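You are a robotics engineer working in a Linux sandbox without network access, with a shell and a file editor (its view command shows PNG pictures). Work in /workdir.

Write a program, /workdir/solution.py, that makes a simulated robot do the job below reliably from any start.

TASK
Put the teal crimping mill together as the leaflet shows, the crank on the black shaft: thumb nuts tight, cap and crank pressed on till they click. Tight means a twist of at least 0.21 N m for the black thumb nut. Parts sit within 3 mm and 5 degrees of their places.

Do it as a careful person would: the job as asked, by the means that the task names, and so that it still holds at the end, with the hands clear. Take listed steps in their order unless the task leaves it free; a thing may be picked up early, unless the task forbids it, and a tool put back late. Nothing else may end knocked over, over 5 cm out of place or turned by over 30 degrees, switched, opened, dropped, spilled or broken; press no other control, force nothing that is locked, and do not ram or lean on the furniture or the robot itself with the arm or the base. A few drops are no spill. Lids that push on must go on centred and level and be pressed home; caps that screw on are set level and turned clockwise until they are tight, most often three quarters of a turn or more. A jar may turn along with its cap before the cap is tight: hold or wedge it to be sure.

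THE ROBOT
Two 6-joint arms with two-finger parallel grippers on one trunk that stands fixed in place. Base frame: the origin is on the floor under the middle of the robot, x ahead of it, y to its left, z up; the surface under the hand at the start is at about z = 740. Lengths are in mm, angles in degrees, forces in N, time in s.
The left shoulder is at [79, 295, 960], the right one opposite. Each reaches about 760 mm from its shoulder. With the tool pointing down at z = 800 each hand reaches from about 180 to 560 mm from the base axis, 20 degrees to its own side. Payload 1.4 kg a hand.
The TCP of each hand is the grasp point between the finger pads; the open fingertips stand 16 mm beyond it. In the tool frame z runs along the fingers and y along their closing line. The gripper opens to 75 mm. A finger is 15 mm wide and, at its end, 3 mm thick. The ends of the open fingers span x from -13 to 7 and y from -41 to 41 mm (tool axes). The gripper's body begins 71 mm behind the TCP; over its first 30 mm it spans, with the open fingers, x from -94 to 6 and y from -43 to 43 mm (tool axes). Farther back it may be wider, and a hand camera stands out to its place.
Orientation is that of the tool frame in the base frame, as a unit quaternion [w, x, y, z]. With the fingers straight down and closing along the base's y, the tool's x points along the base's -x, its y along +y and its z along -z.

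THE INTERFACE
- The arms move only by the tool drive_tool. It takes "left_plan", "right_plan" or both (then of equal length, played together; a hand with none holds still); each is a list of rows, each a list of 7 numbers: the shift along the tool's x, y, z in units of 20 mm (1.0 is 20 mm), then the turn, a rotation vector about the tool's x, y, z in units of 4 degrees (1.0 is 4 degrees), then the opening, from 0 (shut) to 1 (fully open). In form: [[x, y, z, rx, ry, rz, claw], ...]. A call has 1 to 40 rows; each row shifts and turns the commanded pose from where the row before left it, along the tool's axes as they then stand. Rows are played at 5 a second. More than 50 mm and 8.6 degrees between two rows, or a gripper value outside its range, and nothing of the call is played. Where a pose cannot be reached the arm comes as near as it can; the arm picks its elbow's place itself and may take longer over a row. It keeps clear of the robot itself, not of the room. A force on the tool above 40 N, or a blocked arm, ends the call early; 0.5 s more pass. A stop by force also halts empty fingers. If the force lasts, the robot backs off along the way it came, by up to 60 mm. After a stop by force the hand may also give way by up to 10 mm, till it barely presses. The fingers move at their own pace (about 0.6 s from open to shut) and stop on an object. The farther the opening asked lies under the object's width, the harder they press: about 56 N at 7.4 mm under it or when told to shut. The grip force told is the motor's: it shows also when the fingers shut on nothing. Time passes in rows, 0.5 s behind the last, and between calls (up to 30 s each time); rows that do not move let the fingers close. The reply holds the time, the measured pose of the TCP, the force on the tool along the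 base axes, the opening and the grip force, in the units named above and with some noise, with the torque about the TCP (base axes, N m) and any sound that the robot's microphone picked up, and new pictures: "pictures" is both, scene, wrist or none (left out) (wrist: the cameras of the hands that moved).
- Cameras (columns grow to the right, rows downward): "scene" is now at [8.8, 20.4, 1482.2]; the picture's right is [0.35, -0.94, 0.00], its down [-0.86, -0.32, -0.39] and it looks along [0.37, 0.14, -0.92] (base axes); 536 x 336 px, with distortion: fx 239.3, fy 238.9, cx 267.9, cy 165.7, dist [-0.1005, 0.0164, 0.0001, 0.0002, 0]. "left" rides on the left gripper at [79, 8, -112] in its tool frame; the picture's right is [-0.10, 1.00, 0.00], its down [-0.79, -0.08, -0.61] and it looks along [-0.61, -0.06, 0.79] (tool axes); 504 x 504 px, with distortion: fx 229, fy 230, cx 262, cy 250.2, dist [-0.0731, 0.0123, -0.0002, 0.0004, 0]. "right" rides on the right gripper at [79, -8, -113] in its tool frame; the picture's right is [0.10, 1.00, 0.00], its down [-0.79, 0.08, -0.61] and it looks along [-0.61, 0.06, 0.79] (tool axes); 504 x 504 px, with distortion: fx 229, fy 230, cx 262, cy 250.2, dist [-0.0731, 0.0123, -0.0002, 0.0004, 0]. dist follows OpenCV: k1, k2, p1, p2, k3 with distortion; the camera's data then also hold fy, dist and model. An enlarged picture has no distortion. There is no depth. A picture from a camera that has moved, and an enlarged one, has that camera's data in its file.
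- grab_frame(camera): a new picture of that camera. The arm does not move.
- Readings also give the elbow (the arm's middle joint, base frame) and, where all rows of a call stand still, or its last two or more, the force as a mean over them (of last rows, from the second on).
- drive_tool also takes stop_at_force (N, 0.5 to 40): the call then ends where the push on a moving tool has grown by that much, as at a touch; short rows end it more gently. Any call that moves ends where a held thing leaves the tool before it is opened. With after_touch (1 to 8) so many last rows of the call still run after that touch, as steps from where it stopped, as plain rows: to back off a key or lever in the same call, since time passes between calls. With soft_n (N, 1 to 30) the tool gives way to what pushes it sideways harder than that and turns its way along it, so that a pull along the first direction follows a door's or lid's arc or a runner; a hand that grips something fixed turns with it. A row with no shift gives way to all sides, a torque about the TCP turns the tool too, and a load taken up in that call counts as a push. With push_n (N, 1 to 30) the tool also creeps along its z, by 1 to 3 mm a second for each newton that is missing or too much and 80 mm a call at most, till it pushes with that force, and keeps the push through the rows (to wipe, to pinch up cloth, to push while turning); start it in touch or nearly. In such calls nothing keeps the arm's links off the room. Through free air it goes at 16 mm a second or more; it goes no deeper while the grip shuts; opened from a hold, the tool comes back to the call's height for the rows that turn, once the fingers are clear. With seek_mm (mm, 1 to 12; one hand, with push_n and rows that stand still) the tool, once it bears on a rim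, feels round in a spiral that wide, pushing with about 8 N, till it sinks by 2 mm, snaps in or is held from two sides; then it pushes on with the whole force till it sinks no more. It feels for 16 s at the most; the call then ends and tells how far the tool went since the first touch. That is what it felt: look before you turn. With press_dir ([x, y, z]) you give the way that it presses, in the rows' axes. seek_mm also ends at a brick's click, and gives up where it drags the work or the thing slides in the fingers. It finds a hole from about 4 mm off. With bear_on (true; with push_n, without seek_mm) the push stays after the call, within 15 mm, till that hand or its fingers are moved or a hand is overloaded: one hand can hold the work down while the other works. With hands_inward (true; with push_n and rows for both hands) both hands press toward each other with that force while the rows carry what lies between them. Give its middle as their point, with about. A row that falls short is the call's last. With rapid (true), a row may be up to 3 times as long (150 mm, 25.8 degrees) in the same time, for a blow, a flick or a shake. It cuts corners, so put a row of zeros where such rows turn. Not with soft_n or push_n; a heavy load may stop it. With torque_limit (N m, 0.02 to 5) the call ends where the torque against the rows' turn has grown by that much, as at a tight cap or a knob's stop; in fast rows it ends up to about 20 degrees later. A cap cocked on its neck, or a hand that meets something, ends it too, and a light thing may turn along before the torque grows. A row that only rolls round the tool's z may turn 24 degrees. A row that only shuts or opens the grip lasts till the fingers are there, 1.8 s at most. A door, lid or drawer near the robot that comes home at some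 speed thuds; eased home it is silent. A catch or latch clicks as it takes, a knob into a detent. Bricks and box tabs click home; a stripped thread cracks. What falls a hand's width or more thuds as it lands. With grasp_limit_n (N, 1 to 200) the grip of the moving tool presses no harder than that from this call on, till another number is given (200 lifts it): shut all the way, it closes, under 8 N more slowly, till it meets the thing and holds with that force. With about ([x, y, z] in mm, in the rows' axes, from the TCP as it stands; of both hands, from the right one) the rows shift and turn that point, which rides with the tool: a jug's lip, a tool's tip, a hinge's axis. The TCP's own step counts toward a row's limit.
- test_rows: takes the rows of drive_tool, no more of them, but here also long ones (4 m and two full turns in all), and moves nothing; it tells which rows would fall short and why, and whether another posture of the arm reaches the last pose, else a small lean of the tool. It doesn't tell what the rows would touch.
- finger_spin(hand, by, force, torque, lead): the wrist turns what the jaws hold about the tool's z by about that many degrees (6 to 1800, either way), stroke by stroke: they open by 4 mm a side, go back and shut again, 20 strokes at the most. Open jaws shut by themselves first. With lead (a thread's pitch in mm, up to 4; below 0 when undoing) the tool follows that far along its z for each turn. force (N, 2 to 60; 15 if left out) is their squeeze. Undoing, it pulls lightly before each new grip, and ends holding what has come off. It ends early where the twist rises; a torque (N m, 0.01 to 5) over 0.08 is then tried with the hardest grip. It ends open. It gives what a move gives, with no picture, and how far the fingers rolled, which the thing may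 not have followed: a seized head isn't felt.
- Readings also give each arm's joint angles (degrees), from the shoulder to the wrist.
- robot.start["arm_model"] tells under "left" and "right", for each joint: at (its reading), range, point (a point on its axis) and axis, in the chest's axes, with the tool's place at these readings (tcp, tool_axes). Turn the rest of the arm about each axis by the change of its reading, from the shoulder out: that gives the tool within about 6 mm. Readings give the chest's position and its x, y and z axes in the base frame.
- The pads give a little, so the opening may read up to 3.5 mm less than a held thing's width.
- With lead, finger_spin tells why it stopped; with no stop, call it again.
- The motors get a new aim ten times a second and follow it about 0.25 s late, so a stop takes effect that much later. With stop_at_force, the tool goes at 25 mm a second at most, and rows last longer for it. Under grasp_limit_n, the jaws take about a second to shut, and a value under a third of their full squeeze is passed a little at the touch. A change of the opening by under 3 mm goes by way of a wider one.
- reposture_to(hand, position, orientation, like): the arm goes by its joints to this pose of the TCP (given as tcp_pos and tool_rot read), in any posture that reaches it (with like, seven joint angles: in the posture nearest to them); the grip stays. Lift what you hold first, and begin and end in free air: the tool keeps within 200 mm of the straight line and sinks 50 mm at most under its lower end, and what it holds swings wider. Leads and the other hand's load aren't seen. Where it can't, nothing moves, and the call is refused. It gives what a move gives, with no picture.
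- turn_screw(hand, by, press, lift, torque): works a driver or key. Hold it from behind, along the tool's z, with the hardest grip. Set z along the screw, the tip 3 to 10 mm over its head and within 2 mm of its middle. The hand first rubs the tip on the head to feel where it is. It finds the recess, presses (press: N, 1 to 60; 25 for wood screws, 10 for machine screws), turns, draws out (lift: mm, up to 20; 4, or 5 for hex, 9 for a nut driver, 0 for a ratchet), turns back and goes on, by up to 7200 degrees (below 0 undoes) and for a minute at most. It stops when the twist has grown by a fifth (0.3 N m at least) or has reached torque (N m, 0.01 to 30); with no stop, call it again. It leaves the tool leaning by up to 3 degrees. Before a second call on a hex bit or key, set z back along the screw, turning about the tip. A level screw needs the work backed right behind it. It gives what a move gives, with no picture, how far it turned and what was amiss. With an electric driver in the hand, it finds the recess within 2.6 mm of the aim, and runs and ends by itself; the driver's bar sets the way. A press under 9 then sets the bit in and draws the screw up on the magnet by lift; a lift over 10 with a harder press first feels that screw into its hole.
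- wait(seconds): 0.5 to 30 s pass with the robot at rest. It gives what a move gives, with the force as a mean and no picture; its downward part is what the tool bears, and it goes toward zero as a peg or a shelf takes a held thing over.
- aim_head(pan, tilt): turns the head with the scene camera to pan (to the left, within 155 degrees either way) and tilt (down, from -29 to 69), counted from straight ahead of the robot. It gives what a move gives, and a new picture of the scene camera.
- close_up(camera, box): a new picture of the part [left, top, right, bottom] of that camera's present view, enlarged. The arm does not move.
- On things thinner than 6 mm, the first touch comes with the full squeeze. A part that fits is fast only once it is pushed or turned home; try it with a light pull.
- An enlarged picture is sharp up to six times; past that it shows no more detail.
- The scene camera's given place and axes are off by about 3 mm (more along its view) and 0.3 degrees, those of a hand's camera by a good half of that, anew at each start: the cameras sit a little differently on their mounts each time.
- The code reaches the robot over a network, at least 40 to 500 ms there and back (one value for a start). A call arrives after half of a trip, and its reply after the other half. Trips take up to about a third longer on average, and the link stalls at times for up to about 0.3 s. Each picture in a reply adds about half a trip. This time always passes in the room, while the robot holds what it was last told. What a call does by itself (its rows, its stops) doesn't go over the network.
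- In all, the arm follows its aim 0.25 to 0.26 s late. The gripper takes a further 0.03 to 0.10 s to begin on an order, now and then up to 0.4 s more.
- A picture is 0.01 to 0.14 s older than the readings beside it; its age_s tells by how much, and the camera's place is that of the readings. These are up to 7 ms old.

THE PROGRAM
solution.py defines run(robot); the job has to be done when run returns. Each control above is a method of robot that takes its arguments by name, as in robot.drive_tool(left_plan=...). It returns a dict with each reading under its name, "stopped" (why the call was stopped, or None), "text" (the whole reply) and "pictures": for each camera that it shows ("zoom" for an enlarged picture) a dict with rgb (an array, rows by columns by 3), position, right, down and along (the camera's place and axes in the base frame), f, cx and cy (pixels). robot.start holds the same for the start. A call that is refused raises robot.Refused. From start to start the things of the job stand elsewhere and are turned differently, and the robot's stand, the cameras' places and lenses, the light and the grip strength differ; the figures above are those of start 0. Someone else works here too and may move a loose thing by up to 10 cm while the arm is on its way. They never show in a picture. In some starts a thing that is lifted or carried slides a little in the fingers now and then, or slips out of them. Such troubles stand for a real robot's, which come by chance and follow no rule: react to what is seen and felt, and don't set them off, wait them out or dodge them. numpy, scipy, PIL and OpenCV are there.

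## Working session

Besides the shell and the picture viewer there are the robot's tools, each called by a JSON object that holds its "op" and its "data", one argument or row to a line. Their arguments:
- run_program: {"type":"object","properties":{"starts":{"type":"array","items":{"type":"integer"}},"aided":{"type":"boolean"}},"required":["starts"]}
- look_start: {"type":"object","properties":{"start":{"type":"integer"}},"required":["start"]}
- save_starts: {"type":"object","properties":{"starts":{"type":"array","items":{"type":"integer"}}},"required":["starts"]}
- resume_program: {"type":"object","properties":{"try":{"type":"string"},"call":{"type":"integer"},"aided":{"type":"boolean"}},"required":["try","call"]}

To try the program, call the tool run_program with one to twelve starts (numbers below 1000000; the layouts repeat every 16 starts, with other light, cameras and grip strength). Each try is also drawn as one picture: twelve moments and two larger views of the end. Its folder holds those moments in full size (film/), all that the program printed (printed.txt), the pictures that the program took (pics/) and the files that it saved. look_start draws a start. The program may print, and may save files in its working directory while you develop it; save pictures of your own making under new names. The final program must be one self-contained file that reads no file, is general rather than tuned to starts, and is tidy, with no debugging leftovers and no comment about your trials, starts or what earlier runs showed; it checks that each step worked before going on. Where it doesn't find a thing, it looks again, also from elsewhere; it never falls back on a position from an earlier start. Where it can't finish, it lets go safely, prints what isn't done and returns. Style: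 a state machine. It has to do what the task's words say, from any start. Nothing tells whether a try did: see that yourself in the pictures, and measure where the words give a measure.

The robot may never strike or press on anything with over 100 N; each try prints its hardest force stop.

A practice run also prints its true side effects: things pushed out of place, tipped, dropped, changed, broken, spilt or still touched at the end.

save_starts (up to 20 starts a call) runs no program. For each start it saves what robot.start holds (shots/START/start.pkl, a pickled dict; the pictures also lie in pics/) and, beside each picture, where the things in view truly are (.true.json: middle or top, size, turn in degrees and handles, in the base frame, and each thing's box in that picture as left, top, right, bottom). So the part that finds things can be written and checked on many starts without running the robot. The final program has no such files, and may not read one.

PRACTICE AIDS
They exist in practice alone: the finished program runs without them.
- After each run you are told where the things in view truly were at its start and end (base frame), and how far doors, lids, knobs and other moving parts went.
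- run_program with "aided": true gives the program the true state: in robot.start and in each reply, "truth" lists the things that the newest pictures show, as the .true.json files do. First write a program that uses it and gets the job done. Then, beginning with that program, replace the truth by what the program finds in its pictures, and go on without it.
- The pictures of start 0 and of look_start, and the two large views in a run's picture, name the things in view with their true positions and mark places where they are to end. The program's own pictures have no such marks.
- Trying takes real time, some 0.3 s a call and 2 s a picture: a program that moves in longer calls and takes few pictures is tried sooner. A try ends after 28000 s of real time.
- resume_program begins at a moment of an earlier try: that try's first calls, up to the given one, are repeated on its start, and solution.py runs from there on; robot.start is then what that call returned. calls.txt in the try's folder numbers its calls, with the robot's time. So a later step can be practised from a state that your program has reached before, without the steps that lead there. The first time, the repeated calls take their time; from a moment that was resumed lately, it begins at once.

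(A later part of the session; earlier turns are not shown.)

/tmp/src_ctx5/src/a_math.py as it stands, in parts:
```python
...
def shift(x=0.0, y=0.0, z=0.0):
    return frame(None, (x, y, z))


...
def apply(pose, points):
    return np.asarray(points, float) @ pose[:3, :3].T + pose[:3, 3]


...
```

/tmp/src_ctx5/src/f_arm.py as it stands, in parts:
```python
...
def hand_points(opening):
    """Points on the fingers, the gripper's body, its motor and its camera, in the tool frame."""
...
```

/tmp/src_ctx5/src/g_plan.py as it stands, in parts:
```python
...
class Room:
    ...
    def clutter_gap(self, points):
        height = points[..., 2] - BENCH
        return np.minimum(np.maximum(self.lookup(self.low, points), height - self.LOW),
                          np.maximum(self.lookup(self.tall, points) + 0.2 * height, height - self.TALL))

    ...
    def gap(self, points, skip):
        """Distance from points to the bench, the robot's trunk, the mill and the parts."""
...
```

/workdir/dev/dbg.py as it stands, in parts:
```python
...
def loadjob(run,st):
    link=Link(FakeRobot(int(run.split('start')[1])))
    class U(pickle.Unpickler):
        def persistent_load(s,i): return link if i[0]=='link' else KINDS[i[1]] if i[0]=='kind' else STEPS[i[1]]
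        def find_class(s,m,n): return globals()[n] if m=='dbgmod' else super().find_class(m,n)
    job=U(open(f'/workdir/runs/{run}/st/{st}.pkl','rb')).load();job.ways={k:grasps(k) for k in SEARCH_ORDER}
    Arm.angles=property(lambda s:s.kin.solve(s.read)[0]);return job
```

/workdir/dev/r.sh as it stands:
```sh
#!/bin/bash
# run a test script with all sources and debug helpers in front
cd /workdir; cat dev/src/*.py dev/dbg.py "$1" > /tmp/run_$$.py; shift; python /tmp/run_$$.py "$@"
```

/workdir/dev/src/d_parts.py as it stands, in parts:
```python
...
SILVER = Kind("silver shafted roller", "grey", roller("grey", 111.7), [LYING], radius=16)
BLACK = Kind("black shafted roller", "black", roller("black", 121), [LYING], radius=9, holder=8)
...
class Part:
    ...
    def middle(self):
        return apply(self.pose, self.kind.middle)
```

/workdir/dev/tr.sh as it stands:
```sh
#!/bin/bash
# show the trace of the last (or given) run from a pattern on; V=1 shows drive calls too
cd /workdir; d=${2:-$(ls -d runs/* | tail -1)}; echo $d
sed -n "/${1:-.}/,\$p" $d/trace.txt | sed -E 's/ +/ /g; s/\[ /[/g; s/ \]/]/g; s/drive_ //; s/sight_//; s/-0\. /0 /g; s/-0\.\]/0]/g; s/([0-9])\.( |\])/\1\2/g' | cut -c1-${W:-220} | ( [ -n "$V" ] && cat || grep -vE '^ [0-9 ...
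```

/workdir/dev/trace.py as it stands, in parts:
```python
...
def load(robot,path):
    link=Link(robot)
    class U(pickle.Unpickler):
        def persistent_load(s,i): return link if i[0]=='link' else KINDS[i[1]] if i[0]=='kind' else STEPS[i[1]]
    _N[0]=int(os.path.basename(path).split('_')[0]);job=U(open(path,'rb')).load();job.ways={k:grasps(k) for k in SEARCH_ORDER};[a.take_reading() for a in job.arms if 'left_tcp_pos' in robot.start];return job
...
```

```bash
cd /workdir; cat > /tmp/m1.py <<'E'
for run in ('028_start0','028_start1','029_start17','029_start18','029_start20','029_start22'):
    F=pickle.load(open(f'/tmp/fits_{run}.pkl','rb'));last={}
    print(run)
    for e in F:
        for t in e['truth']:
            if any(k in t['name'] for k in('bush','nut','gear')):
                continue
            c=np.array(t['centre']);k=t['name']
            if k in last and np.linalg.norm(c-last[k][0])>8 and c[2]<815 and last[k][0][2]<815: print('  ',last[k][1],e['id'],e['who'],e['kind'],k,last[k][0],c)
            last[k]=(c,e['id'])
E
dev/r.sh /tmp/m1.py; V=1 dev/tr.sh 'plan .91' runs/029_start18 | head -60
```

```text
028_start0
   010_1 010_1 fit_fingers mill large petal [ 254. -480.  767.] [ 254. -550.  767.]
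   010_1 010_1 fit_fingers mill large petal [ 254. -550.  767.] [ 254. -410.  767.]
   010_1 010_1 fit_fingers mill large petal [ 254. -410.  767.] [ 254. -620.  767.]
   010_1 011_1 sight_mill mill large petal [ 254. -620.  767.] [ 254. -480.  767.]
   011_1 011_1 sight_mill mill large petal [ 254. -480.  767.] [ 254. -550.  767.]
   011_1 011_1 sight_mill mill large petal [ 254. -550.  767.] [ 254. -410.  767.]
   011_1 011_1 sight_mill mill large petal [ 254. -410.  767.] [ 254. -620.  767.]
   011_1 013_1 sight_mill mill large petal [ 254. -620.  767.] [ 254. -480.  767.]
   013_1 013_1 sight_mill mill large petal [ 254. -480.  767.] [ 254. -550.  767.]
   013_1 013_1 sight_mill mill large petal [ 254. -550.  767.] [ 254. -410.  767.]
   013_1 013_1 sight_mill mill large petal [ 254. -410.  767.] [ 254. -620.  767.]
   013_1 015_1 sight_part brass bush large petal [ 254. -620.  767.] [ 254. -480.  767.]
   015_1 015_1 sight_part brass bush large petal [ 254. -480.  767.] [ 254. -550.  767.]
   015_1 018_1 sight_part brass bush large petal [ 254. -550.  767.] [ 254. -480.  767.]
   018_1 018_1 sight_part brass bush large petal [ 254. -480.  767.] [ 254. -550.  767.]
   018_1 018_1 sight_part brass bush large petal [ 254. -550.  767.] [ 254. -410.  767.]
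   018_1 025_1 sight_grip brass bush large petal [ 254. -410.  767.] [ 254. -480.  767.]
   025_1 025_1 sight_grip brass bush large petal [ 254. -480.  767.] [ 254. -550.  767.]
   025_1 025_2 sight_grip brass bush large petal [ 254. -550.  767.] [ 254. -480.  767.]
   025_2 025_2 sight_grip brass bush large petal [ 254. -480.  767.] [ 254. -550.  767.]
   025_2 028_1 sight_mill mill large petal [ 254. -550.  767.] [ 254. -480.  767.]
   028_1 028_1 sight_mill mill large petal [ 254. -480.  767.] [ 254. -550.  767.]
   028_1 028_1 sight_mill mill large petal [ 254. -550.  767.] [ 254. -410.  767.]
   028_1 028_2 sight_grip brass bush large petal [ 254. -410.  767.] [ 254. -480.  767.]
   028_2 028_2 sight_grip brass bush large petal [ 254. -480.  767.] [ 254. -550.  767.]
   028_2 028_2 sight_grip brass bush large petal [ 254. -550.  767.] [ 254. -410.  767.]
   028_2 028_3 sight_grip brass bush large petal [ 254. -410.  767.] [ 254. -480.  767.]
   028_3 028_3 sight_grip brass bush large petal [ 254. -480.  767.] [ 254. -550.  767.]
   028_3 028_3 sight_grip brass bush large petal [ 254. -550.  767.] [ 254. -410.  767.]
   028_3 032_1 sight_mill mill large petal [ 254. -410.  767.] [ 254. -480.  767.]
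   032_1 032_1 sight_mill mill large petal [ 254. -480.  767.] [ 254. -550.  767.]
   032_1 032_1 sight_mill mill large petal [ 254. -550.  767.] [ 254. -410.  767.]
   032_1 032_2 sight_grip brass bush large petal [ 254. -410.  767.] [ 254. -480.  767.]
   032_2 032_2 sight_grip brass bush large petal [ 254. -480.  767.] [ 254. -550.  767.]
   032_2 032_2 sight_grip brass bush large petal [ 254. -550.  767.] [ 254. -410.  767.]
   032_2 032_3 sight_grip brass bush large petal [ 254. -410.  767.] [ 254. -480.  767.]
   032_3 032_3 sight_grip brass bush large petal [ 254. -480.  767.] [ 254. -550.  767.]
   032_3 032_3 sight_grip brass bush large petal [ 254. -550.  767.] [ 254. -410.  767.]
   032_3 040_1 sight_mill mill large petal [ 254. -410.  767.] [ 254. -480.  767.]
   040_1 040_1 sight_mill mill large petal [ 254. -480.  767.] [ 254. -550.  767.]
   040_1 040_1 sight_mill mill large petal [ 254. -550.  767.] [ 254. -410.  767.]
   040_1 040_2 sight_grip brass bush large petal [ 254. -410.  767.] [ 254. -480.  767.]
   040_2 040_2 sight_grip brass bush large petal [ 254. -480.  767.] [ 254. -550.  767.]
   040_2 040_2 sight_grip brass bush large petal [ 254. -550.  767.] [ 254. -410.  767.]
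   040_2 040_3 sight_grip brass bush large petal [ 254. -410.  767.] [ 254. -480.  767.]
   040_3 040_3 sight_grip brass bush large petal [ 254. -480.  767.] [ 254. -550.  767.]
   040_3 040_3 sight_grip brass bush large petal [ 254. -550.  767.] [ 254. -410.  767.]
   040_3 107_1 sight_part silver shafted roller large petal [ 254. -410.  767.] [ 254. -550.  767.]
   107_1 107_1 sight_part silver shafted roller large petal [ 254. -550.  767.] [ 254. -480.  767.]
   107_1 107_1 sight_part silver shafted roller large petal [ 254. -480.  767.] [ 254. -620.  767.]
   107_1 107_2 sight_part silver shafted roller large petal [ 254. -620.  767.] [ 254. -550.  767.]
   107_2 107_2 sight_part silver shafted roller large petal [ 254. -550.  767.] [ 254. -480.  767.]
   107_2 107_2 sight_part silver shafted roller large petal [ 254. -480.  767.] [ 254. -620.  767.]
   107_2 112_1 sight_grip silver shafted roller silver shafted roller [496. 193. 754.] [494. 194. 780.]
   107_2 112_1 sight_grip silver shafted roller large petal [ 254. -620.  767.] [ 254. -550.  767.]
   112_1 112_1 sight_grip silver shafted roller large petal [ 254. -550.  767.] [ 254. -480.  767.]
   112_1 112_1 sight_grip silver shafted roller large petal [ 254. -480.  767.] [ 254. -620.  767.]
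   112_1 112_2 sight_grip silver shafted roller large petal [ 254. -620.  767.] [ 254. -550.  767.]
   112_2 112_2 sight_grip silver shafted roller large petal [ 254. -550.  767.] [ 254. -480.  767.]
   112_2 112_2 sight_grip silver shafted roller large petal [ 254. -480.  767.] [ 254. -620.  767.]
   112_2 116_1 sight_mill mill large petal [ 254. -620.  767.] [ 254. -550.  767.]
   116_1 116_1 sight_mill mill large petal [ 254. -550.  767.] [ 254. -480.  767.]
   116_1 116_1 sight_mill mill large petal [ 254. -480.  767.] [ 254. -620.  767.]
   116_1 116_1 sight_mill mill large petal [ 254. -620.  767.] [ 254. -410.  767.]
   116_1 116_2 sight_mill mill large petal [ 254. -410.  767.] [ 254. -550.  767.]
   116_2 116_2 sight_mill mill large petal [ 254. -550.  767.] [ 254. -480.  767.]
   116_2 116_2 sight_mill mill large petal [ 254. -480.  767.] [ 254. -620.  767.]
   116_2 116_2 sight_mill mill large petal [ 254. -620.  767.] [ 254. -410.  767.]
   116_2 116_3 sight_grip silver shafted roller large petal [ 254. -410.  767.] [ 254. -550.  767.]
   116_3 116_3 sight_grip silver shafted roller large petal [ 254. -550.  767.] [ 254. -480.  767.]
   116_3 116_3 sight_grip silver shafted roller large petal [ 254. -480.  767.] [ 254. -620.  767.]
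   116_3 116_3 sight_grip silver shafted roller large petal [ 254. -620.  767.] [ 254. -410.  767.]
   116_3 116_4 sight_grip silver shafted roller large petal [ 254. -410.  767.] [ 254. -550.  767.]
   116_4 116_4 sight_grip silver shafted roller large petal [ 254. -550.  767.] [ 254. -480.  767.]
   116_4 116_4 sight_grip silver shafted roller large petal [ 254. -480.  767.] [ 254. -620.  767.]
   116_4 116_4 sight_grip silver shafted roller large petal [ 254. -620.  767.] [ 254. -410.  767.]
   116_4 120_1 sight_mill mill large petal [ 254. -410.  767.] [ 254. -550.  767.]
   120_1 120_1 sight_mill mill large petal [ 254. -550.  767.] [ 254. -480.  767.]
   120_1 120_1 sight_mill mill large petal [ 254. -480.  767.] [ 254. -620.  767.]
   120_1 120_2 sight_mill mill large petal [ 254. -620.  767.] [ 254. -550.  767.]
   120_2 120_2 sight_mill mill large petal [ 254. -550.  767.] [ 254. -480.  767.]
   120_2 120_2 sight_mill mill large petal [ 254. -480.  767.] [ 254. -620.  767.]
   120_2 120_3 sight_grip silver shafted roller large petal [ 254. -620.  767.] [ 254. -550.  767.]
   120_3 120_3 sight_grip silver shafted roller large petal [ 254. -550.  767.] [ 254. -480.  767.]
   120_3 120_3 sight_grip silver shafted roller large petal [ 254. -480.  767.] [ 254. -620.  767.]
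   120_3 120_4 sight_grip silver shafted roller large petal [ 254. -620.  767.] [ 254. -550.  767.]
   120_4 120_4 sight_grip silver shafted roller large petal [ 254. -550.  767.] [ 254. -480.  767.]
   120_4 120_4 sight_grip silver shafted roller large petal [ 254. -480.  767.] [ 254. -620.  767.]
   120_4 128_1 sight_mill mill large petal [ 254. -620.  767.] [ 254. -550.  767.]
   128_1 128_1 sight_mill mill large petal [ 254. -550.  767.] [ 254. -480.  767.]
   128_1 128_1 sight_mill mill large petal [ 254. -480.  767.] [ 254. -620.  767.]
   128_1 128_2 sight_grip silver shafted roller large petal [ 254. -620.  767.] [ 254. -550.  767.]
   128_2 128_2 sight_grip silver shafted roller large petal [ 254. -550.  767.] [ 254. -480.  767.]
   128_2 128_2 sight_grip silver shafted roller large petal [ 254. -480.  767.] [ 254. -620.  767.]
   128_2 128_3 sight_grip silver shafted roller large petal [ 254. -620.  767.] [ 254. -550.  767.]
   128_3 128_3 sight_grip silver shafted roller large petal [ 254. -550.  767.] [ 254. -480.  767.]
   128_3 128_3 sight_grip silver shafted roller large petal [ 254. -480.  767.] [ 254. -620.  767.]
   049_1 133_1 sight_part black shafted roller white crepe daisy [438. 540. 781.] [438. 460. 781.]
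   133_1 133_1 sight_part black shafted roller white crepe daisy [438. 460. 781.] [438. 540. 781.]
   133_1 138_1 sight_grip black shafted roller white crepe daisy [438. 540. 781.] [438. 460. 781.]
   138_1 138_1 sight_grip black shafted roller white crepe daisy [438. 460. 781.] [438. 540. 781.]
   138_1 138_2 sight_grip black shafted roller white crepe daisy [438. 540. 781.] [438. 460. 781.]
   138_2 138_2 sight_grip black shafted roller white crepe daisy [438. 460. 781.] [438. 540. 781.]
   128_3 141_1 sight_mill mill large petal [ 254. -620.  767.] [ 254. -550.  767.]
   141_1 141_1 sight_mill mill large petal [ 254. -550.  767.] [ 254. -480.  767.]
   141_1 141_1 sight_mill mill large petal [ 254. -480.  767.] [ 254. -620.  767.]
   141_1 141_1 sight_mill mill large petal [ 254. -620.  767.] [ 254. -410.  767.]
   141_1 141_2 sight_grip black shafted roller large petal [ 254. -410.  767.] [ 254. -550.  767.]
   141_2 141_2 sight_grip black shafted roller large petal [ 254. -550.  767.] [ 254. -480.  767.]
   141_2 141_2 sight_grip black shafted roller large petal [ 254. -480.  767.] [ 254. -620.  767.]
   141_2 141_2 sight_grip black shafted roller large petal [ 254. -620.  767.] [ 254. -410.  767.]
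   141_2 141_3 sight_grip black shafted roller large petal [ 254. -410.  767.] [ 254. -550.  767.]
   141_3 141_3 sight_grip black shafted roller large petal [ 254. -550.  767.] [ 254. -480.  767.]
   141_3 141_3 sight_grip black shafted roller large petal [ 254. -480.  767.] [ 254. -620.  767.]
   141_3 141_3 sight_grip black shafted roller large petal [ 254. -620.  767.] [ 254. -410.  767.]
   141_3 144_1 sight_mill mill large petal [ 254. -410.  767.] [ 254. -550.  767.]
   144_1 144_1 sight_mill mill large petal [ 254. -550.  767.] [ 254. -480.  767.]
   144_1 144_1 sight_mill mill large petal [ 254. -480.  767.] [ 254. -620.  767.]
   144_1 144_1 sight_mill mill large petal [ 254. -620.  767.] [ 254. -410.  767.]
   144_1 144_2 sight_grip black shafted roller large petal [ 254. -410.  767.] [ 254. -550.  767.]
   144_2 144_2 sight_grip black shafted roller large petal [ 254. -550.  767.] [ 254. -480.  767.]
   144_2 144_2 sight_grip black shafted roller large petal [ 254. -480.  767.] [ 254. -620.  767.]
   144_2 144_2 sight_grip black shafted roller large petal [ 254. -620.  767.] [ 254. -410.  767.]
   144_2 144_3 sight_grip black shafted roller large petal [ 254. -410.  767.] [ 254. -550.  767.]
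   144_3 144_3 sight_grip black shafted roller large petal [ 254. -550.  767.] [ 254. -480.  767.]
   144_3 144_3 sight_grip black shafted roller large petal [ 254. -480.  767.] [ 254. -620.  767.]
   144_3 144_3 sight_grip black shafted roller large petal [ 254. -620.  767.] [ 254. -410.  767.]
   144_3 148_1 sight_mill mill large petal [ 254. -410.  767.] [ 254. -550.  767.]
   148_1 148_1 sight_mill mill large petal [ 254. -550.  767.] [ 254. -480.  767.]
   148_1 148_1 sight_mill mill large petal [ 254. -480.  767.] [ 254. -620.  767.]
   148_1 148_1 sight_mill mill large petal [ 254. -620.  767.] [ 254. -410.  767.]
   148_1 148_2 sight_grip black shafted roller large petal [ 254. -410.  767.] [ 254. -550.  767.]
   148_2 148_2 sight_grip black shafted roller large petal [ 254. -550.  767.] [ 254. -480.  767.]
   148_2 148_2 sight_grip black shafted roller large petal [ 254. -480.  767.] [ 254. -620.  767.]
   148_2 148_2 sight_grip black shafted roller large petal [ 254. -620.  767.] [ 254. -410.  767.]
   148_2 148_3 sight_grip black shafted roller large petal [ 254. -410.  767.] [ 254. -550.  767.]
   148_3 148_3 sight_grip black shafted roller large petal [ 254. -550.  767.] [ 254. -480.  767.]
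   148_3 148_3 sight_grip black shafted roller large petal [ 254. -480.  767.] [ 254. -620.  767.]
   148_3 148_3 sight_grip black shafted roller large petal [ 254. -620.  767.] [ 254. -410.  767.]
   148_3 157_1 sight_mill mill large petal [ 254. -410.  767.] [ 254. -550.  767.]
   157_1 157_1 sight_mill mill large petal [ 254. -550.  767.] [ 254. -480.  767.]
   157_1 157_1 sight_mill mill large petal [ 254. -480.  767.] [ 254. -620.  767.]
   157_1 157_1 sight_mill mill large petal [ 254. -620.  767.] [ 254. -410.  767.]
   157_1 157_2 sight_grip black shafted roller large petal [ 254. -410.  767.] [ 254. -550.  767.]
   157_2 157_2 sight_grip black shafted roller large petal [ 254. -550.  767.] [ 254. -480.  767.]
   157_2 157_2 sight_grip black shafted roller large petal [ 254. -480.  767.] [ 254. -620.  767.]
   157_2 157_2 sight_grip black shafted roller large petal [ 254. -620.  767.] [ 254. -410.  767.]
   157_2 157_3 sight_grip black shafted roller large petal [ 254. -410.  767.] [ 254. -550.  767.]
   157_3 157_3 sight_grip black shafted roller large petal [ 254. -550.  767.] [ 254. -480.  767.]
   157_3 157_3 sight_grip black shafted roller large petal [ 254. -480.  767.] [ 254. -620.  767.]
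   157_3 157_3 sight_grip black shafted roller large petal [ 254. -620.  767.] [ 254. -410.  767.]
   163_1 163_1 sight_part bridge bar large petal [ 254. -410.  767.] [ 384. -410.  767.]
   163_1 168_1 sight_grip bridge bar bridge bar [ 323. -151.  762.] [ 319. -152.  789.]
   163_1 168_1 sight_grip bridge bar large petal [ 384. -410.  767.] [ 254. -410.  767.]
   168_1 168_1 sight_grip bridge bar large petal [ 254. -410.  767.] [ 384. -410.  767.]
   168_1 168_2 sight_grip bridge bar large petal [ 384. -410.  767.] [ 254. -410.  767.]
   168_2 168_2 sight_grip bridge bar large petal [ 254. -410.  767.] [ 384. -410.  767.]
   168_2 199_1 sight_part thumb nut large petal [ 384. -410.  767.] [ 254. -550.  767.]
   199_1 199_1 sight_part thumb nut large petal [ 254. -550.  767.] [ 254. -480.  767.]
   199_1 199_1 sight_part thumb nut large petal [ 254. -480.  767.] [ 254. -620.  767.]
   199_1 204_1 sight_grip thumb nut large petal [ 254. -620.  767.] [ 254. -550.  767.]
   204_1 204_1 sight_grip thumb nut large petal [ 254. -550.  767.] [ 254. -480.  767.]
   204_1 204_1 sight_grip thumb nut large petal [ 254. -480.  767.] [ 254. -620.  767.]
   204_1 204_2 sight_grip thumb nut large petal [ 254. -620.  767.] [ 254. -550.  767.]
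< truncated lines 166-1115 >
...15_1 sight_mill mill large petal [ 354. -600.  767.] [ 354. -530.  767.]
   515_1 515_1 sight_mill mill large petal [ 354. -530.  767.] [ 354. -460.  767.]
   515_1 515_1 sight_mill mill large petal [ 354. -460.  767.] [ 354. -600.  767.]
   515_1 530_1 sight_mill mill large petal [ 354. -600.  767.] [ 354. -530.  767.]
   530_1 530_1 sight_mill mill large petal [ 354. -530.  767.] [ 354. -460.  767.]
   530_1 530_1 sight_mill mill large petal [ 354. -460.  767.] [ 354. -600.  767.]
   530_1 530_2 sight_mounted shaft cap large petal [ 354. -600.  767.] [ 354. -530.  767.]
   530_2 530_2 sight_mounted shaft cap large petal [ 354. -530.  767.] [ 354. -460.  767.]
   530_2 530_2 sight_mounted shaft cap large petal [ 354. -460.  767.] [ 354. -600.  767.]
   530_2 533_1 sight_mill mill large petal [ 354. -600.  767.] [ 354. -530.  767.]
   533_1 533_1 sight_mill mill large petal [ 354. -530.  767.] [ 354. -460.  767.]
   533_1 533_1 sight_mill mill large petal [ 354. -460.  767.] [ 354. -600.  767.]
   533_1 533_2 sight_mounted shaft cap large petal [ 354. -600.  767.] [ 354. -530.  767.]
   533_2 533_2 sight_mounted shaft cap large petal [ 354. -530.  767.] [ 354. -460.  767.]
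   533_2 533_2 sight_mounted shaft cap large petal [ 354. -460.  767.] [ 354. -600.  767.]
   533_2 536_1 sight_mill mill large petal [ 354. -600.  767.] [ 354. -530.  767.]
   536_1 536_1 sight_mill mill large petal [ 354. -530.  767.] [ 354. -460.  767.]
   536_1 536_1 sight_mill mill large petal [ 354. -460.  767.] [ 354. -600.  767.]
   536_1 552_1 sight_mill mill large petal [ 354. -600.  767.] [ 354. -530.  767.]
   552_1 552_1 sight_mill mill large petal [ 354. -530.  767.] [ 354. -460.  767.]
   552_1 552_1 sight_mill mill large petal [ 354. -460.  767.] [ 354. -600.  767.]
   552_1 552_2 sight_mounted shaft cap large petal [ 354. -600.  767.] [ 354. -530.  767.]
   552_2 552_2 sight_mounted shaft cap large petal [ 354. -530.  767.] [ 354. -460.  767.]
   552_2 552_2 sight_mounted shaft cap large petal [ 354. -460.  767.] [ 354. -600.  767.]
   552_2 556_1 sight_mill mill large petal [ 354. -600.  767.] [ 354. -530.  767.]
   556_1 556_1 sight_mill mill large petal [ 354. -530.  767.] [ 354. -460.  767.]
   556_1 556_1 sight_mill mill large petal [ 354. -460.  767.] [ 354. -600.  767.]
   556_1 556_2 sight_mounted shaft cap large petal [ 354. -600.  767.] [ 354. -530.  767.]
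   556_2 556_2 sight_mounted shaft cap large petal [ 354. -530.  767.] [ 354. -460.  767.]
   556_2 556_2 sight_mounted shaft cap large petal [ 354. -460.  767.] [ 354. -600.  767.]
   556_2 558_1 sight_mill mill large petal [ 354. -600.  767.] [ 354. -530.  767.]
   558_1 558_1 sight_mill mill large petal [ 354. -530.  767.] [ 354. -460.  767.]
   558_1 558_1 sight_mill mill large petal [ 354. -460.  767.] [ 354. -600.  767.]
   558_1 575_1 sight_mill mill large petal [ 354. -600.  767.] [ 354. -530.  767.]
   575_1 575_1 sight_mill mill large petal [ 354. -530.  767.] [ 354. -460.  767.]
   575_1 575_1 sight_mill mill large petal [ 354. -460.  767.] [ 354. -600.  767.]
   575_1 575_2 sight_mounted shaft cap large petal [ 354. -600.  767.] [ 354. -530.  767.]
   575_2 575_2 sight_mounted shaft cap large petal [ 354. -530.  767.] [ 354. -460.  767.]
   575_2 575_2 sight_mounted shaft cap large petal [ 354. -460.  767.] [ 354. -600.  767.]
   575_2 698_1 sight_mill mill large petal [ 354. -600.  767.] [ 354. -530.  767.]
   698_1 698_1 sight_mill mill large petal [ 354. -530.  767.] [ 354. -460.  767.]
   698_1 698_1 sight_mill mill large petal [ 354. -460.  767.] [ 354. -600.  767.]
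   698_1 698_2 sight_mounted shaft cap large petal [ 354. -600.  767.] [ 354. -530.  767.]
   698_2 698_2 sight_mounted shaft cap large petal [ 354. -530.  767.] [ 354. -460.  767.]
   698_2 698_2 sight_mounted shaft cap large petal [ 354. -460.  767.] [ 354. -600.  767.]
   698_2 701_1 sight_mill mill large petal [ 354. -600.  767.] [ 354. -530.  767.]
   701_1 701_1 sight_mill mill large petal [ 354. -530.  767.] [ 354. -460.  767.]
   701_1 701_1 sight_mill mill large petal [ 354. -460.  767.] [ 354. -600.  767.]
029_start20
   087_1 087_1 fit_fingers mill large petal [ 304. -530.  767.] [ 304. -460.  767.]
   087_1 087_1 fit_fingers mill large petal [ 304. -460.  767.] [ 304. -600.  767.]
   087_1 087_1 fit_fingers mill large petal [ 304. -600.  767.] [ 304. -670.  767.]
   087_1 088_1 sight_mill mill large petal [ 304. -670.  767.] [ 304. -530.  767.]
   088_1 088_1 sight_mill mill large petal [ 304. -530.  767.] [ 304. -460.  767.]
   088_1 088_1 sight_mill mill large petal [ 304. -460.  767.] [ 304. -600.  767.]
   088_1 088_1 sight_mill mill large petal [ 304. -600.  767.] [ 304. -670.  767.]
   088_1 090_1 sight_mill mill large petal [ 304. -670.  767.] [ 304. -530.  767.]
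   090_1 090_1 sight_mill mill large petal [ 304. -530.  767.] [ 304. -460.  767.]
   090_1 090_1 sight_mill mill large petal [ 304. -460.  767.] [ 304. -600.  767.]
   090_1 092_1 best_fit brass bush large petal [ 304. -600.  767.] [ 304. -530.  767.]
   092_1 092_1 best_fit brass bush large petal [ 304. -530.  767.] [ 304. -460.  767.]
   092_1 092_1 best_fit brass bush large petal [ 304. -460.  767.] [ 304. -600.  767.]
   092_1 092_1 best_fit brass bush large petal [ 304. -600.  767.] [ 304. -670.  767.]
   092_1 092_2 best_fit brass bush large petal [ 304. -670.  767.] [ 304. -530.  767.]
   092_2 092_2 best_fit brass bush large petal [ 304. -530.  767.] [ 304. -460.  767.]
   092_2 092_2 best_fit brass bush large petal [ 304. -460.  767.] [ 304. -600.  767.]
   092_2 092_2 best_fit brass bush large petal [ 304. -600.  767.] [ 304. -670.  767.]
   092_2 092_3 best_fit brass bush large petal [ 304. -670.  767.] [ 304. -530.  767.]
   092_3 092_3 best_fit brass bush large petal [ 304. -530.  767.] [ 304. -460.  767.]
   092_3 092_3 best_fit brass bush large petal [ 304. -460.  767.] [ 304. -600.  767.]
   092_3 092_3 best_fit brass bush large petal [ 304. -600.  767.] [ 304. -670.  767.]
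   092_3 092_4 best_fit brass bush large petal [ 304. -670.  767.] [ 304. -530.  767.]
   092_4 092_4 best_fit brass bush large petal [ 304. -530.  767.] [ 304. -460.  767.]
   092_4 092_4 best_fit brass bush large petal [ 304. -460.  767.] [ 304. -600.  767.]
   092_4 092_4 best_fit brass bush large petal [ 304. -600.  767.] [ 304. -670.  767.]
   092_4 092_5 best_fit brass bush large petal [ 304. -670.  767.] [ 304. -530.  767.]
   092_5 092_5 best_fit brass bush large petal [ 304. -530.  767.] [ 304. -460.  767.]
   092_5 092_5 best_fit brass bush large petal [ 304. -460.  767.] [ 304. -600.  767.]
   092_5 092_5 best_fit brass bush large petal [ 304. -600.  767.] [ 304. -670.  767.]
   092_5 092_6 sight_part brass bush large petal [ 304. -670.  767.] [ 304. -530.  767.]
   092_6 092_6 sight_part brass bush large petal [ 304. -530.  767.] [ 304. -460.  767.]
   092_6 092_6 sight_part brass bush large petal [ 304. -460.  767.] [ 304. -600.  767.]
   092_6 092_6 sight_part brass bush large petal [ 304. -600.  767.] [ 304. -670.  767.]
   092_6 092_7 sight_part brass bush large petal [ 304. -670.  767.] [ 304. -530.  767.]
   092_7 092_7 sight_part brass bush large petal [ 304. -530.  767.] [ 304. -460.  767.]
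   092_7 092_7 sight_part brass bush large petal [ 304. -460.  767.] [ 304. -600.  767.]
   092_7 092_7 sight_part brass bush large petal [ 304. -600.  767.] [ 304. -670.  767.]
   092_7 092_8 sight_part brass bush large petal [ 304. -670.  767.] [ 304. -530.  767.]
   092_8 092_8 sight_part brass bush large petal [ 304. -530.  767.] [ 304. -460.  767.]
   092_8 092_8 sight_part brass bush large petal [ 304. -460.  767.] [ 304. -600.  767.]
   092_8 092_8 sight_part brass bush large petal [ 304. -600.  767.] [ 304. -670.  767.]
   092_8 092_9 sight_part brass bush large petal [ 304. -670.  767.] [ 304. -530.  767.]
   092_9 092_9 sight_part brass bush large petal [ 304. -530.  767.] [ 304. -460.  767.]
   092_9 092_9 sight_part brass bush large petal [ 304. -460.  767.] [ 304. -600.  767.]
   092_9 092_9 sight_part brass bush large petal [ 304. -600.  767.] [ 304. -670.  767.]
029_start22
   010_1 010_1 fit_fingers mill large petal [ 254. -510.  767.] [ 254. -580.  767.]
   010_1 010_1 fit_fingers mill large petal [ 254. -580.  767.] [ 254. -650.  767.]
   010_1 011_1 sight_mill mill large petal [ 254. -650.  767.] [ 254. -510.  767.]
   011_1 011_1 sight_mill mill large petal [ 254. -510.  767.] [ 254. -580.  767.]
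   011_1 011_1 sight_mill mill large petal [ 254. -580.  767.] [ 254. -650.  767.]
   011_1 013_1 sight_mill mill large petal [ 254. -650.  767.] [ 254. -510.  767.]
   013_1 013_1 sight_mill mill large petal [ 254. -510.  767.] [ 254. -580.  767.]
   013_1 013_1 sight_mill mill large petal [ 254. -580.  767.] [ 254. -650.  767.]
   013_1 027_1 sight_mill mill large petal [ 254. -650.  767.] [ 254. -510.  767.]
   027_1 027_1 sight_mill mill large petal [ 254. -510.  767.] [ 254. -580.  767.]
   027_1 027_1 sight_mill mill large petal [ 254. -580.  767.] [ 254. -650.  767.]
   027_1 027_2 sight_grip brass bush large petal [ 254. -650.  767.] [ 254. -510.  767.]
   027_2 027_2 sight_grip brass bush large petal [ 254. -510.  767.] [ 254. -580.  767.]
   027_2 027_2 sight_grip brass bush large petal [ 254. -580.  767.] [ 254. -650.  767.]
   027_2 027_3 sight_grip brass bush large petal [ 254. -650.  767.] [ 254. -510.  767.]
   027_3 027_3 sight_grip brass bush large petal [ 254. -510.  767.] [ 254. -580.  767.]
   027_3 027_3 sight_grip brass bush large petal [ 254. -580.  767.] [ 254. -650.  767.]
   027_3 031_1 sight_mill mill large petal [ 254. -650.  767.] [ 254. -510.  767.]
   031_1 031_1 sight_mill mill large petal [ 254. -510.  767.] [ 254. -580.  767.]
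   031_1 031_1 sight_mill mill large petal [ 254. -580.  767.] [ 254. -650.  767.]
   031_1 031_2 sight_grip brass bush large petal [ 254. -650.  767.] [ 254. -510.  767.]
   031_2 031_2 sight_grip brass bush large petal [ 254. -510.  767.] [ 254. -580.  767.]
   031_2 031_2 sight_grip brass bush large petal [ 254. -580.  767.] [ 254. -650.  767.]
   031_2 031_3 sight_grip brass bush large petal [ 254. -650.  767.] [ 254. -510.  767.]
   031_3 031_3 sight_grip brass bush large petal [ 254. -510.  767.] [ 254. -580.  767.]
   031_3 031_3 sight_grip brass bush large petal [ 254. -580.  767.] [ 254. -650.  767.]
   031_3 039_1 sight_mill mill large petal [ 254. -650.  767.] [ 254. -510.  767.]
   039_1 039_1 sight_mill mill large petal [ 254. -510.  767.] [ 254. -580.  767.]
   039_1 039_1 sight_mill mill large petal [ 254. -580.  767.] [ 254. -650.  767.]
   039_1 039_2 sight_grip brass bush large petal [ 254. -650.  767.] [ 254. -510.  767.]
   039_2 039_2 sight_grip brass bush large petal [ 254. -510.  767.] [ 254. -580.  767.]
   039_2 039_2 sight_grip brass bush large petal [ 254. -580.  767.] [ 254. -650.  767.]
   039_2 039_3 sight_grip brass bush large petal [ 254. -650.  767.] [ 254. -510.  767.]
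   039_3 039_3 sight_grip brass bush large petal [ 254. -510.  767.] [ 254. -580.  767.]
   039_3 039_3 sight_grip brass bush large petal [ 254. -580.  767.] [ 254. -650.  767.]
   039_3 044_1 sight_mill mill large petal [ 254. -650.  767.] [ 254. -510.  767.]
   044_1 044_1 sight_mill mill large petal [ 254. -510.  767.] [ 254. -580.  767.]
   044_1 044_1 sight_mill mill large petal [ 254. -580.  767.] [ 254. -650.  767.]
   044_1 044_2 sight_mounted brass bush large petal [ 254. -650.  767.] [ 254. -510.  767.]
   044_2 044_2 sight_mounted brass bush large petal [ 254. -510.  767.] [ 254. -580.  767.]
   044_2 044_2 sight_mounted brass bush large petal [ 254. -580.  767.] [ 254. -650.  767.]
   044_2 046_1 sight_part brass bush large petal [ 254. -650.  767.] [ 254. -510.  767.]
   046_1 053_1 sight_grip brass bush roller block [380. 197. 753.] [378. 205. 753.]
runs/029_start18
plan [91] t=172 silver shafted roller (left)
 8.5 left stage lean 115 w 28.4 from [532.8 336.3 754.6] to [317.9 48.4 754.6] 168
approach [91] t=172 silver shafted roller (left)
 092 l n27 F [-0.5 -2.7 3.7] w 44.8
 093 l n3 F [-1.4 -3 6.4] w 45.0
 094 l n2 F [1 -2.4 10.2] w 45.0
 095_1 part sup 0.86 n147 d [2.6 11.1 -3 0.2 0.4 0.1]
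 095_2 part sup 0.78 n137 d [2.7 11.3 -3.5 0.2 0.3 0.1]
 likeness [0.62, 0.55]
 096 l n3 F [2.4 -0.6 8.4] w 44.8
 097 l n3 F [-1.7 -0.4 11.3] w 45.1
 098 l n3 F [1.6 -0.9 13.8] w 45.2
 099_1 part sup 0.86 n147 d [0.7 0.9 -1.6 0.1 0.3 -0.7]
 099_2 part sup 0.72 n149 d [0.5 -0.3 -2.2 0.1 0.2 -0.7]
 likeness [0.62, 0.52]
 100 l n3 F [0.8 -0.4 14.9] w 45.1
 101 l n3 F [0 -0.5 17.5] w 45.1
 102 l n2 F [0.4 0.4 20.2] w 45.1
 103_1 part sup 0.85 n147 d [-0.5 -0.2 -2.1 0.1 0.3 0]
 103_2 part sup 0.71 n149 d [-0.3 -0.3 -2.5 0 0.1 0]
 likeness [0.62, 0.52]
 104 l n3 F [1.1 0 22.9] w 45.1
 105 l n2 F [2.3 0.1 24] w 45.1
 106 l n2 F [1.2 0 25.2] w 45.1
 107 l n5 F [-4.1 0.7 29.6] w 45.1
 108 l n9 F [-1.2 -0.3 3.4] w 45.1 stops so far: 1 stopped in row 1 (left hand): the arm was blocked (hand on something outside); the commanded pose is now the measured one
 !! the left hand was stopped: stopped in row 1 (left hand): the arm was blocked (hand on something outside); the commanded pose is now the measured one
recover [108] t=199 silver shafted roller (left)
survey [108] t=199 silver shafted roller (left)
 109 l n29 F [1.6 3.1 0.4] w 45.1 stops so far: 1
 110 l n7 F [-0.6 -0.9 -0.5] w 45.1 stops so far: 1
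 111 aim_he r n0 {'pan': -14, 'tilt': 65} F [-0.4 -0.3 -0.5] w 38.0 stops so far: 1
plan [117] t=209 silver shafted roller (left)
 9.2 left stage lean 115 w 28.4 from [539.7 354.1 754.6] to [317.9 48.4 754.6] 168
approach [117] t=209 silver shafted roller (left)
 118 l n28 F [-4.2 -0.2 0.9] w 45.1 stops so far: 1
 119 l n3 F [-1 0 -1.6] w 45.1 stops so far: 1
 120_1 part sup 0.80 n145 d [3.1 4 0.6 0.2 0.3 -1.6]
 120_2 part sup 0.70 n147 d [2.5 1.4 0 0.1 0.2 -1.6]
 likeness [0.57, 0.5]
 121 l n1 F [0.8 -0.1 -0.1] w 45.1 stops so far: 1
 122 l n1 F [-1.2 -0.5 0.3] w 45.1 stops so far: 1
 123_1 part sup 0.82 n145 d [-0.7 2.4 0.2 0.1 0.3 0.2]
 123_2 part sup 0.71 n147 d [-0.1 2.5 -0.4 0.1 0.2 0.3]
 likeness [0.57, 0.49]
 124 l n4 F [-3.1 -0.1 0.7] w 45.1 stops so far: 1
 125 l n4 F [-1.9 -0.2 0.3] w 45.1 stops so far: 1
 = off target [223.7 310.1 0 9.8 -27 97]
 truth [595.0, 340.0, 754.0] tilt 90 yaw 69.0 z [736.0, 773.0] believed [593.7 338.4 754.4]
grasp [125] t=242 silver shafted roller (left)
 126 l n1 {'grasp_limit_n': 200} F [-0.6 0 1.5] w 27.7 stops so far: 1
 127 l n6 F [0.2 0.3 -2.2] w 27.7 stops so far: 1
 128_1 grip sup 0.75 n126 d [0.7 -1 -0.3 0 0.1 0.4]
 128_2 grip sup 0.76 n124 d [0.5 -1 -0.1 -0.1 0.2 0.8]
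 = off target [219.3 309.2 25.1 12 -27.9 97.4] grip [0.4 -0.5 -0.1 -0.2 0.3 -0.5]
 truth [590.0, 341.0, 776.0] tilt 91 yaw 74.0 z [757.0, 796.0] believed [589.6 338.2 778.1]
put_down [128] t=245 silver shafted roller (left)
 129 l n31 F [1 -0.3 0.6] w 27.8 stops so far: 1
 130 l n1 F [0.8 -1 -2.6] w 27.8 stops so far: 1
```

```bash
cd /workdir; cat > /tmp/m1.py <<'E'
for run in ('028_start0','028_start1','029_start17','029_start18','029_start20','029_start22'):
    F=pickle.load(open(f'/tmp/fits_{run}.pkl','rb'));last={}
    print(run)
    for e in F:
        for t in e['truth']:
            k=t['name']
            if k not in('roller block','parts board','red crank'): continue
            c=np.array(t['centre'])
            if k in last and np.linalg.norm(c-last[k][0])>5: print('  ',last[k][1],e['id'],k,last[k][0],c)
            last[k]=(c,e['id'])
F=pickle.load(open(f'/tmp/fits_029_start18.pkl','rb'))
for e in F[:1]+[e for e in F if e['id']=='095_1']: print([(t['name'],t['centre']) for t in e['truth'] if 'roller' in t['name']])
job=loadjob('029_start18','91_approach');print([(p.kind.name,p.middle) for p in job.room.parts if p.kind in (BLACK,SILVER)])
m=job.move;tool=m.source@m.way.pose
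for T in (tool,tool@shift(z=-32)):
    P=apply(T,hand_points(44));print(T[:3,3],T[:3,2],job.room.gap(P,[m.part]).min(),job.room.clutter_gap(P).min())
E
dev/r.sh /tmp/m1.py | cut -c1-250
```

```text
028_start0
028_start1
029_start17
029_start18
   091_2 095_1 roller block [519. 184. 753.] [522. 260. 755.]
   095_2 099_1 roller block [522. 260. 755.] [523. 264. 768.]
   103_2 120_1 roller block [522. 264. 765.] [508. 270. 753.]
029_start20
029_start22
   046_1 053_1 roller block [380. 197. 753.] [378. 205. 753.]
[('silver shafted roller', [588.0, 321.0, 754.0]), ('black shafted roller', [522.0, 219.0, 808.0]), ('roller block', [519.0, 184.0, 753.0])]
[('silver shafted roller', [589.0, 324.0, 754.0]), ('black shafted roller', [531.0, 301.0, 810.0]), ('roller block', [522.0, 260.0, 755.0])]Traceback (most recent call last):
  File "/tmp/run_2976.py", line 1996, in <module>
    job=loadjob('029_start18','91_approach');print([(p.kind.name,p.middle) for p in job.room.parts if p.kind in (BLACK,SILVER)])
                                                                 ^^^^^^^^
  File "/tmp/run_2976.py", line 641, in middle
    return apply(self.pose, self.kind.middle)
  File "/tmp/run_2976.py", line 50, in apply
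    return np.asarray(points, float) @ pose[:3, :3].T + pose[:3, 3]
                                       ~~~~^^^^^^^^
TypeError: 'NoneType' object is not subscriptable
```

```bash
cd /workdir; cat > /tmp/m2.py <<'E'
for st in ('8_plan','60_plan','91_approach','117_plan'):
    job=loadjob('029_start18',st);print(st,[(p.kind.name[:5],None if p.pose is None else p.middle[:2].round().tolist()) for p in job.room.parts])
P=sorted(glob.glob('runs/029_start18/pics/*zoom*.png'));print([p.split('/')[-1] for p in P if 50<int(p.split('/')[-1][:3])<62])
E
dev/r.sh /tmp/m2.py | cut -c1-420; ls runs/029_start18/pics | sed -n 1,24p | tr '\n' ' '
```

```text
8_plan [('brass', [390.0, 306.0]), ('brass', [322.0, 267.0]), ('silve', [586.0, 318.0]), ('black', [521.0, 216.0]), ('bridg', [517.0, -262.0]), ('thumb', [312.0, 120.0]), ('thumb', [547.0, -11.0]), ('gear', [367.0, -193.0]), ('gear', [402.0, 154.0]), ('shaft', [312.0, -80.0]), ('crank', [371.0, -4.0])]
60_plan [('brass', [476.0, 3.0]), ('brass', [322.0, 267.0]), ('silve', [586.0, 319.0]), ('black', None), ('bridg', [517.0, -261.0]), ('thumb', [312.0, 120.0]), ('thumb', [546.0, -10.0]), ('gear', [401.0, 155.0]), ('gear', [367.0, -193.0]), ('shaft', [312.0, -79.0]), ('crank', [370.0, -4.0])]
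91_approach [('brass', [476.0, 3.0]), ('brass', [476.0, -27.0]), ('silve', [586.0, 319.0]), ('black', None), ('bridg', [517.0, -261.0]), ('thumb', [312.0, 120.0]), ('thumb', [546.0, -10.0]), ('gear', [401.0, 155.0]), ('gear', [367.0, -193.0]), ('shaft', [312.0, -79.0]), ('crank', [370.0, -4.0])]
117_plan [('brass', [476.0, 3.0]), ('brass', [476.0, -27.0]), ('silve', [592.0, 335.0]), ('black', [505.0, 301.0]), ('bridg', [517.0, -262.0]), ('thumb', [312.0, 119.0]), ('thumb', [547.0, -11.0]), ('gear', [402.0, 154.0]), ('gear', [367.0, -193.0]), ('shaft', [312.0, -80.0]), ('crank', [371.0, -4.0])]
['055_zoom.png', '061_zoom.png']
000_left.json 000_left.png 000_right.json 000_right.png 000_scene.json 000_scene.png 002_scene.json 002_scene.png 003_zoom.json 003_zoom.png 004_zoom.json 004_zoom.png 005_zoom.json 005_zoom.png 006_zoom.json 006_zoom.png 007_zoom.json 007_zoom.png 008_zoom.json 008_zoom.png 011_zoom.json 011_zoom.png 012_left.json 012_left.png 
```

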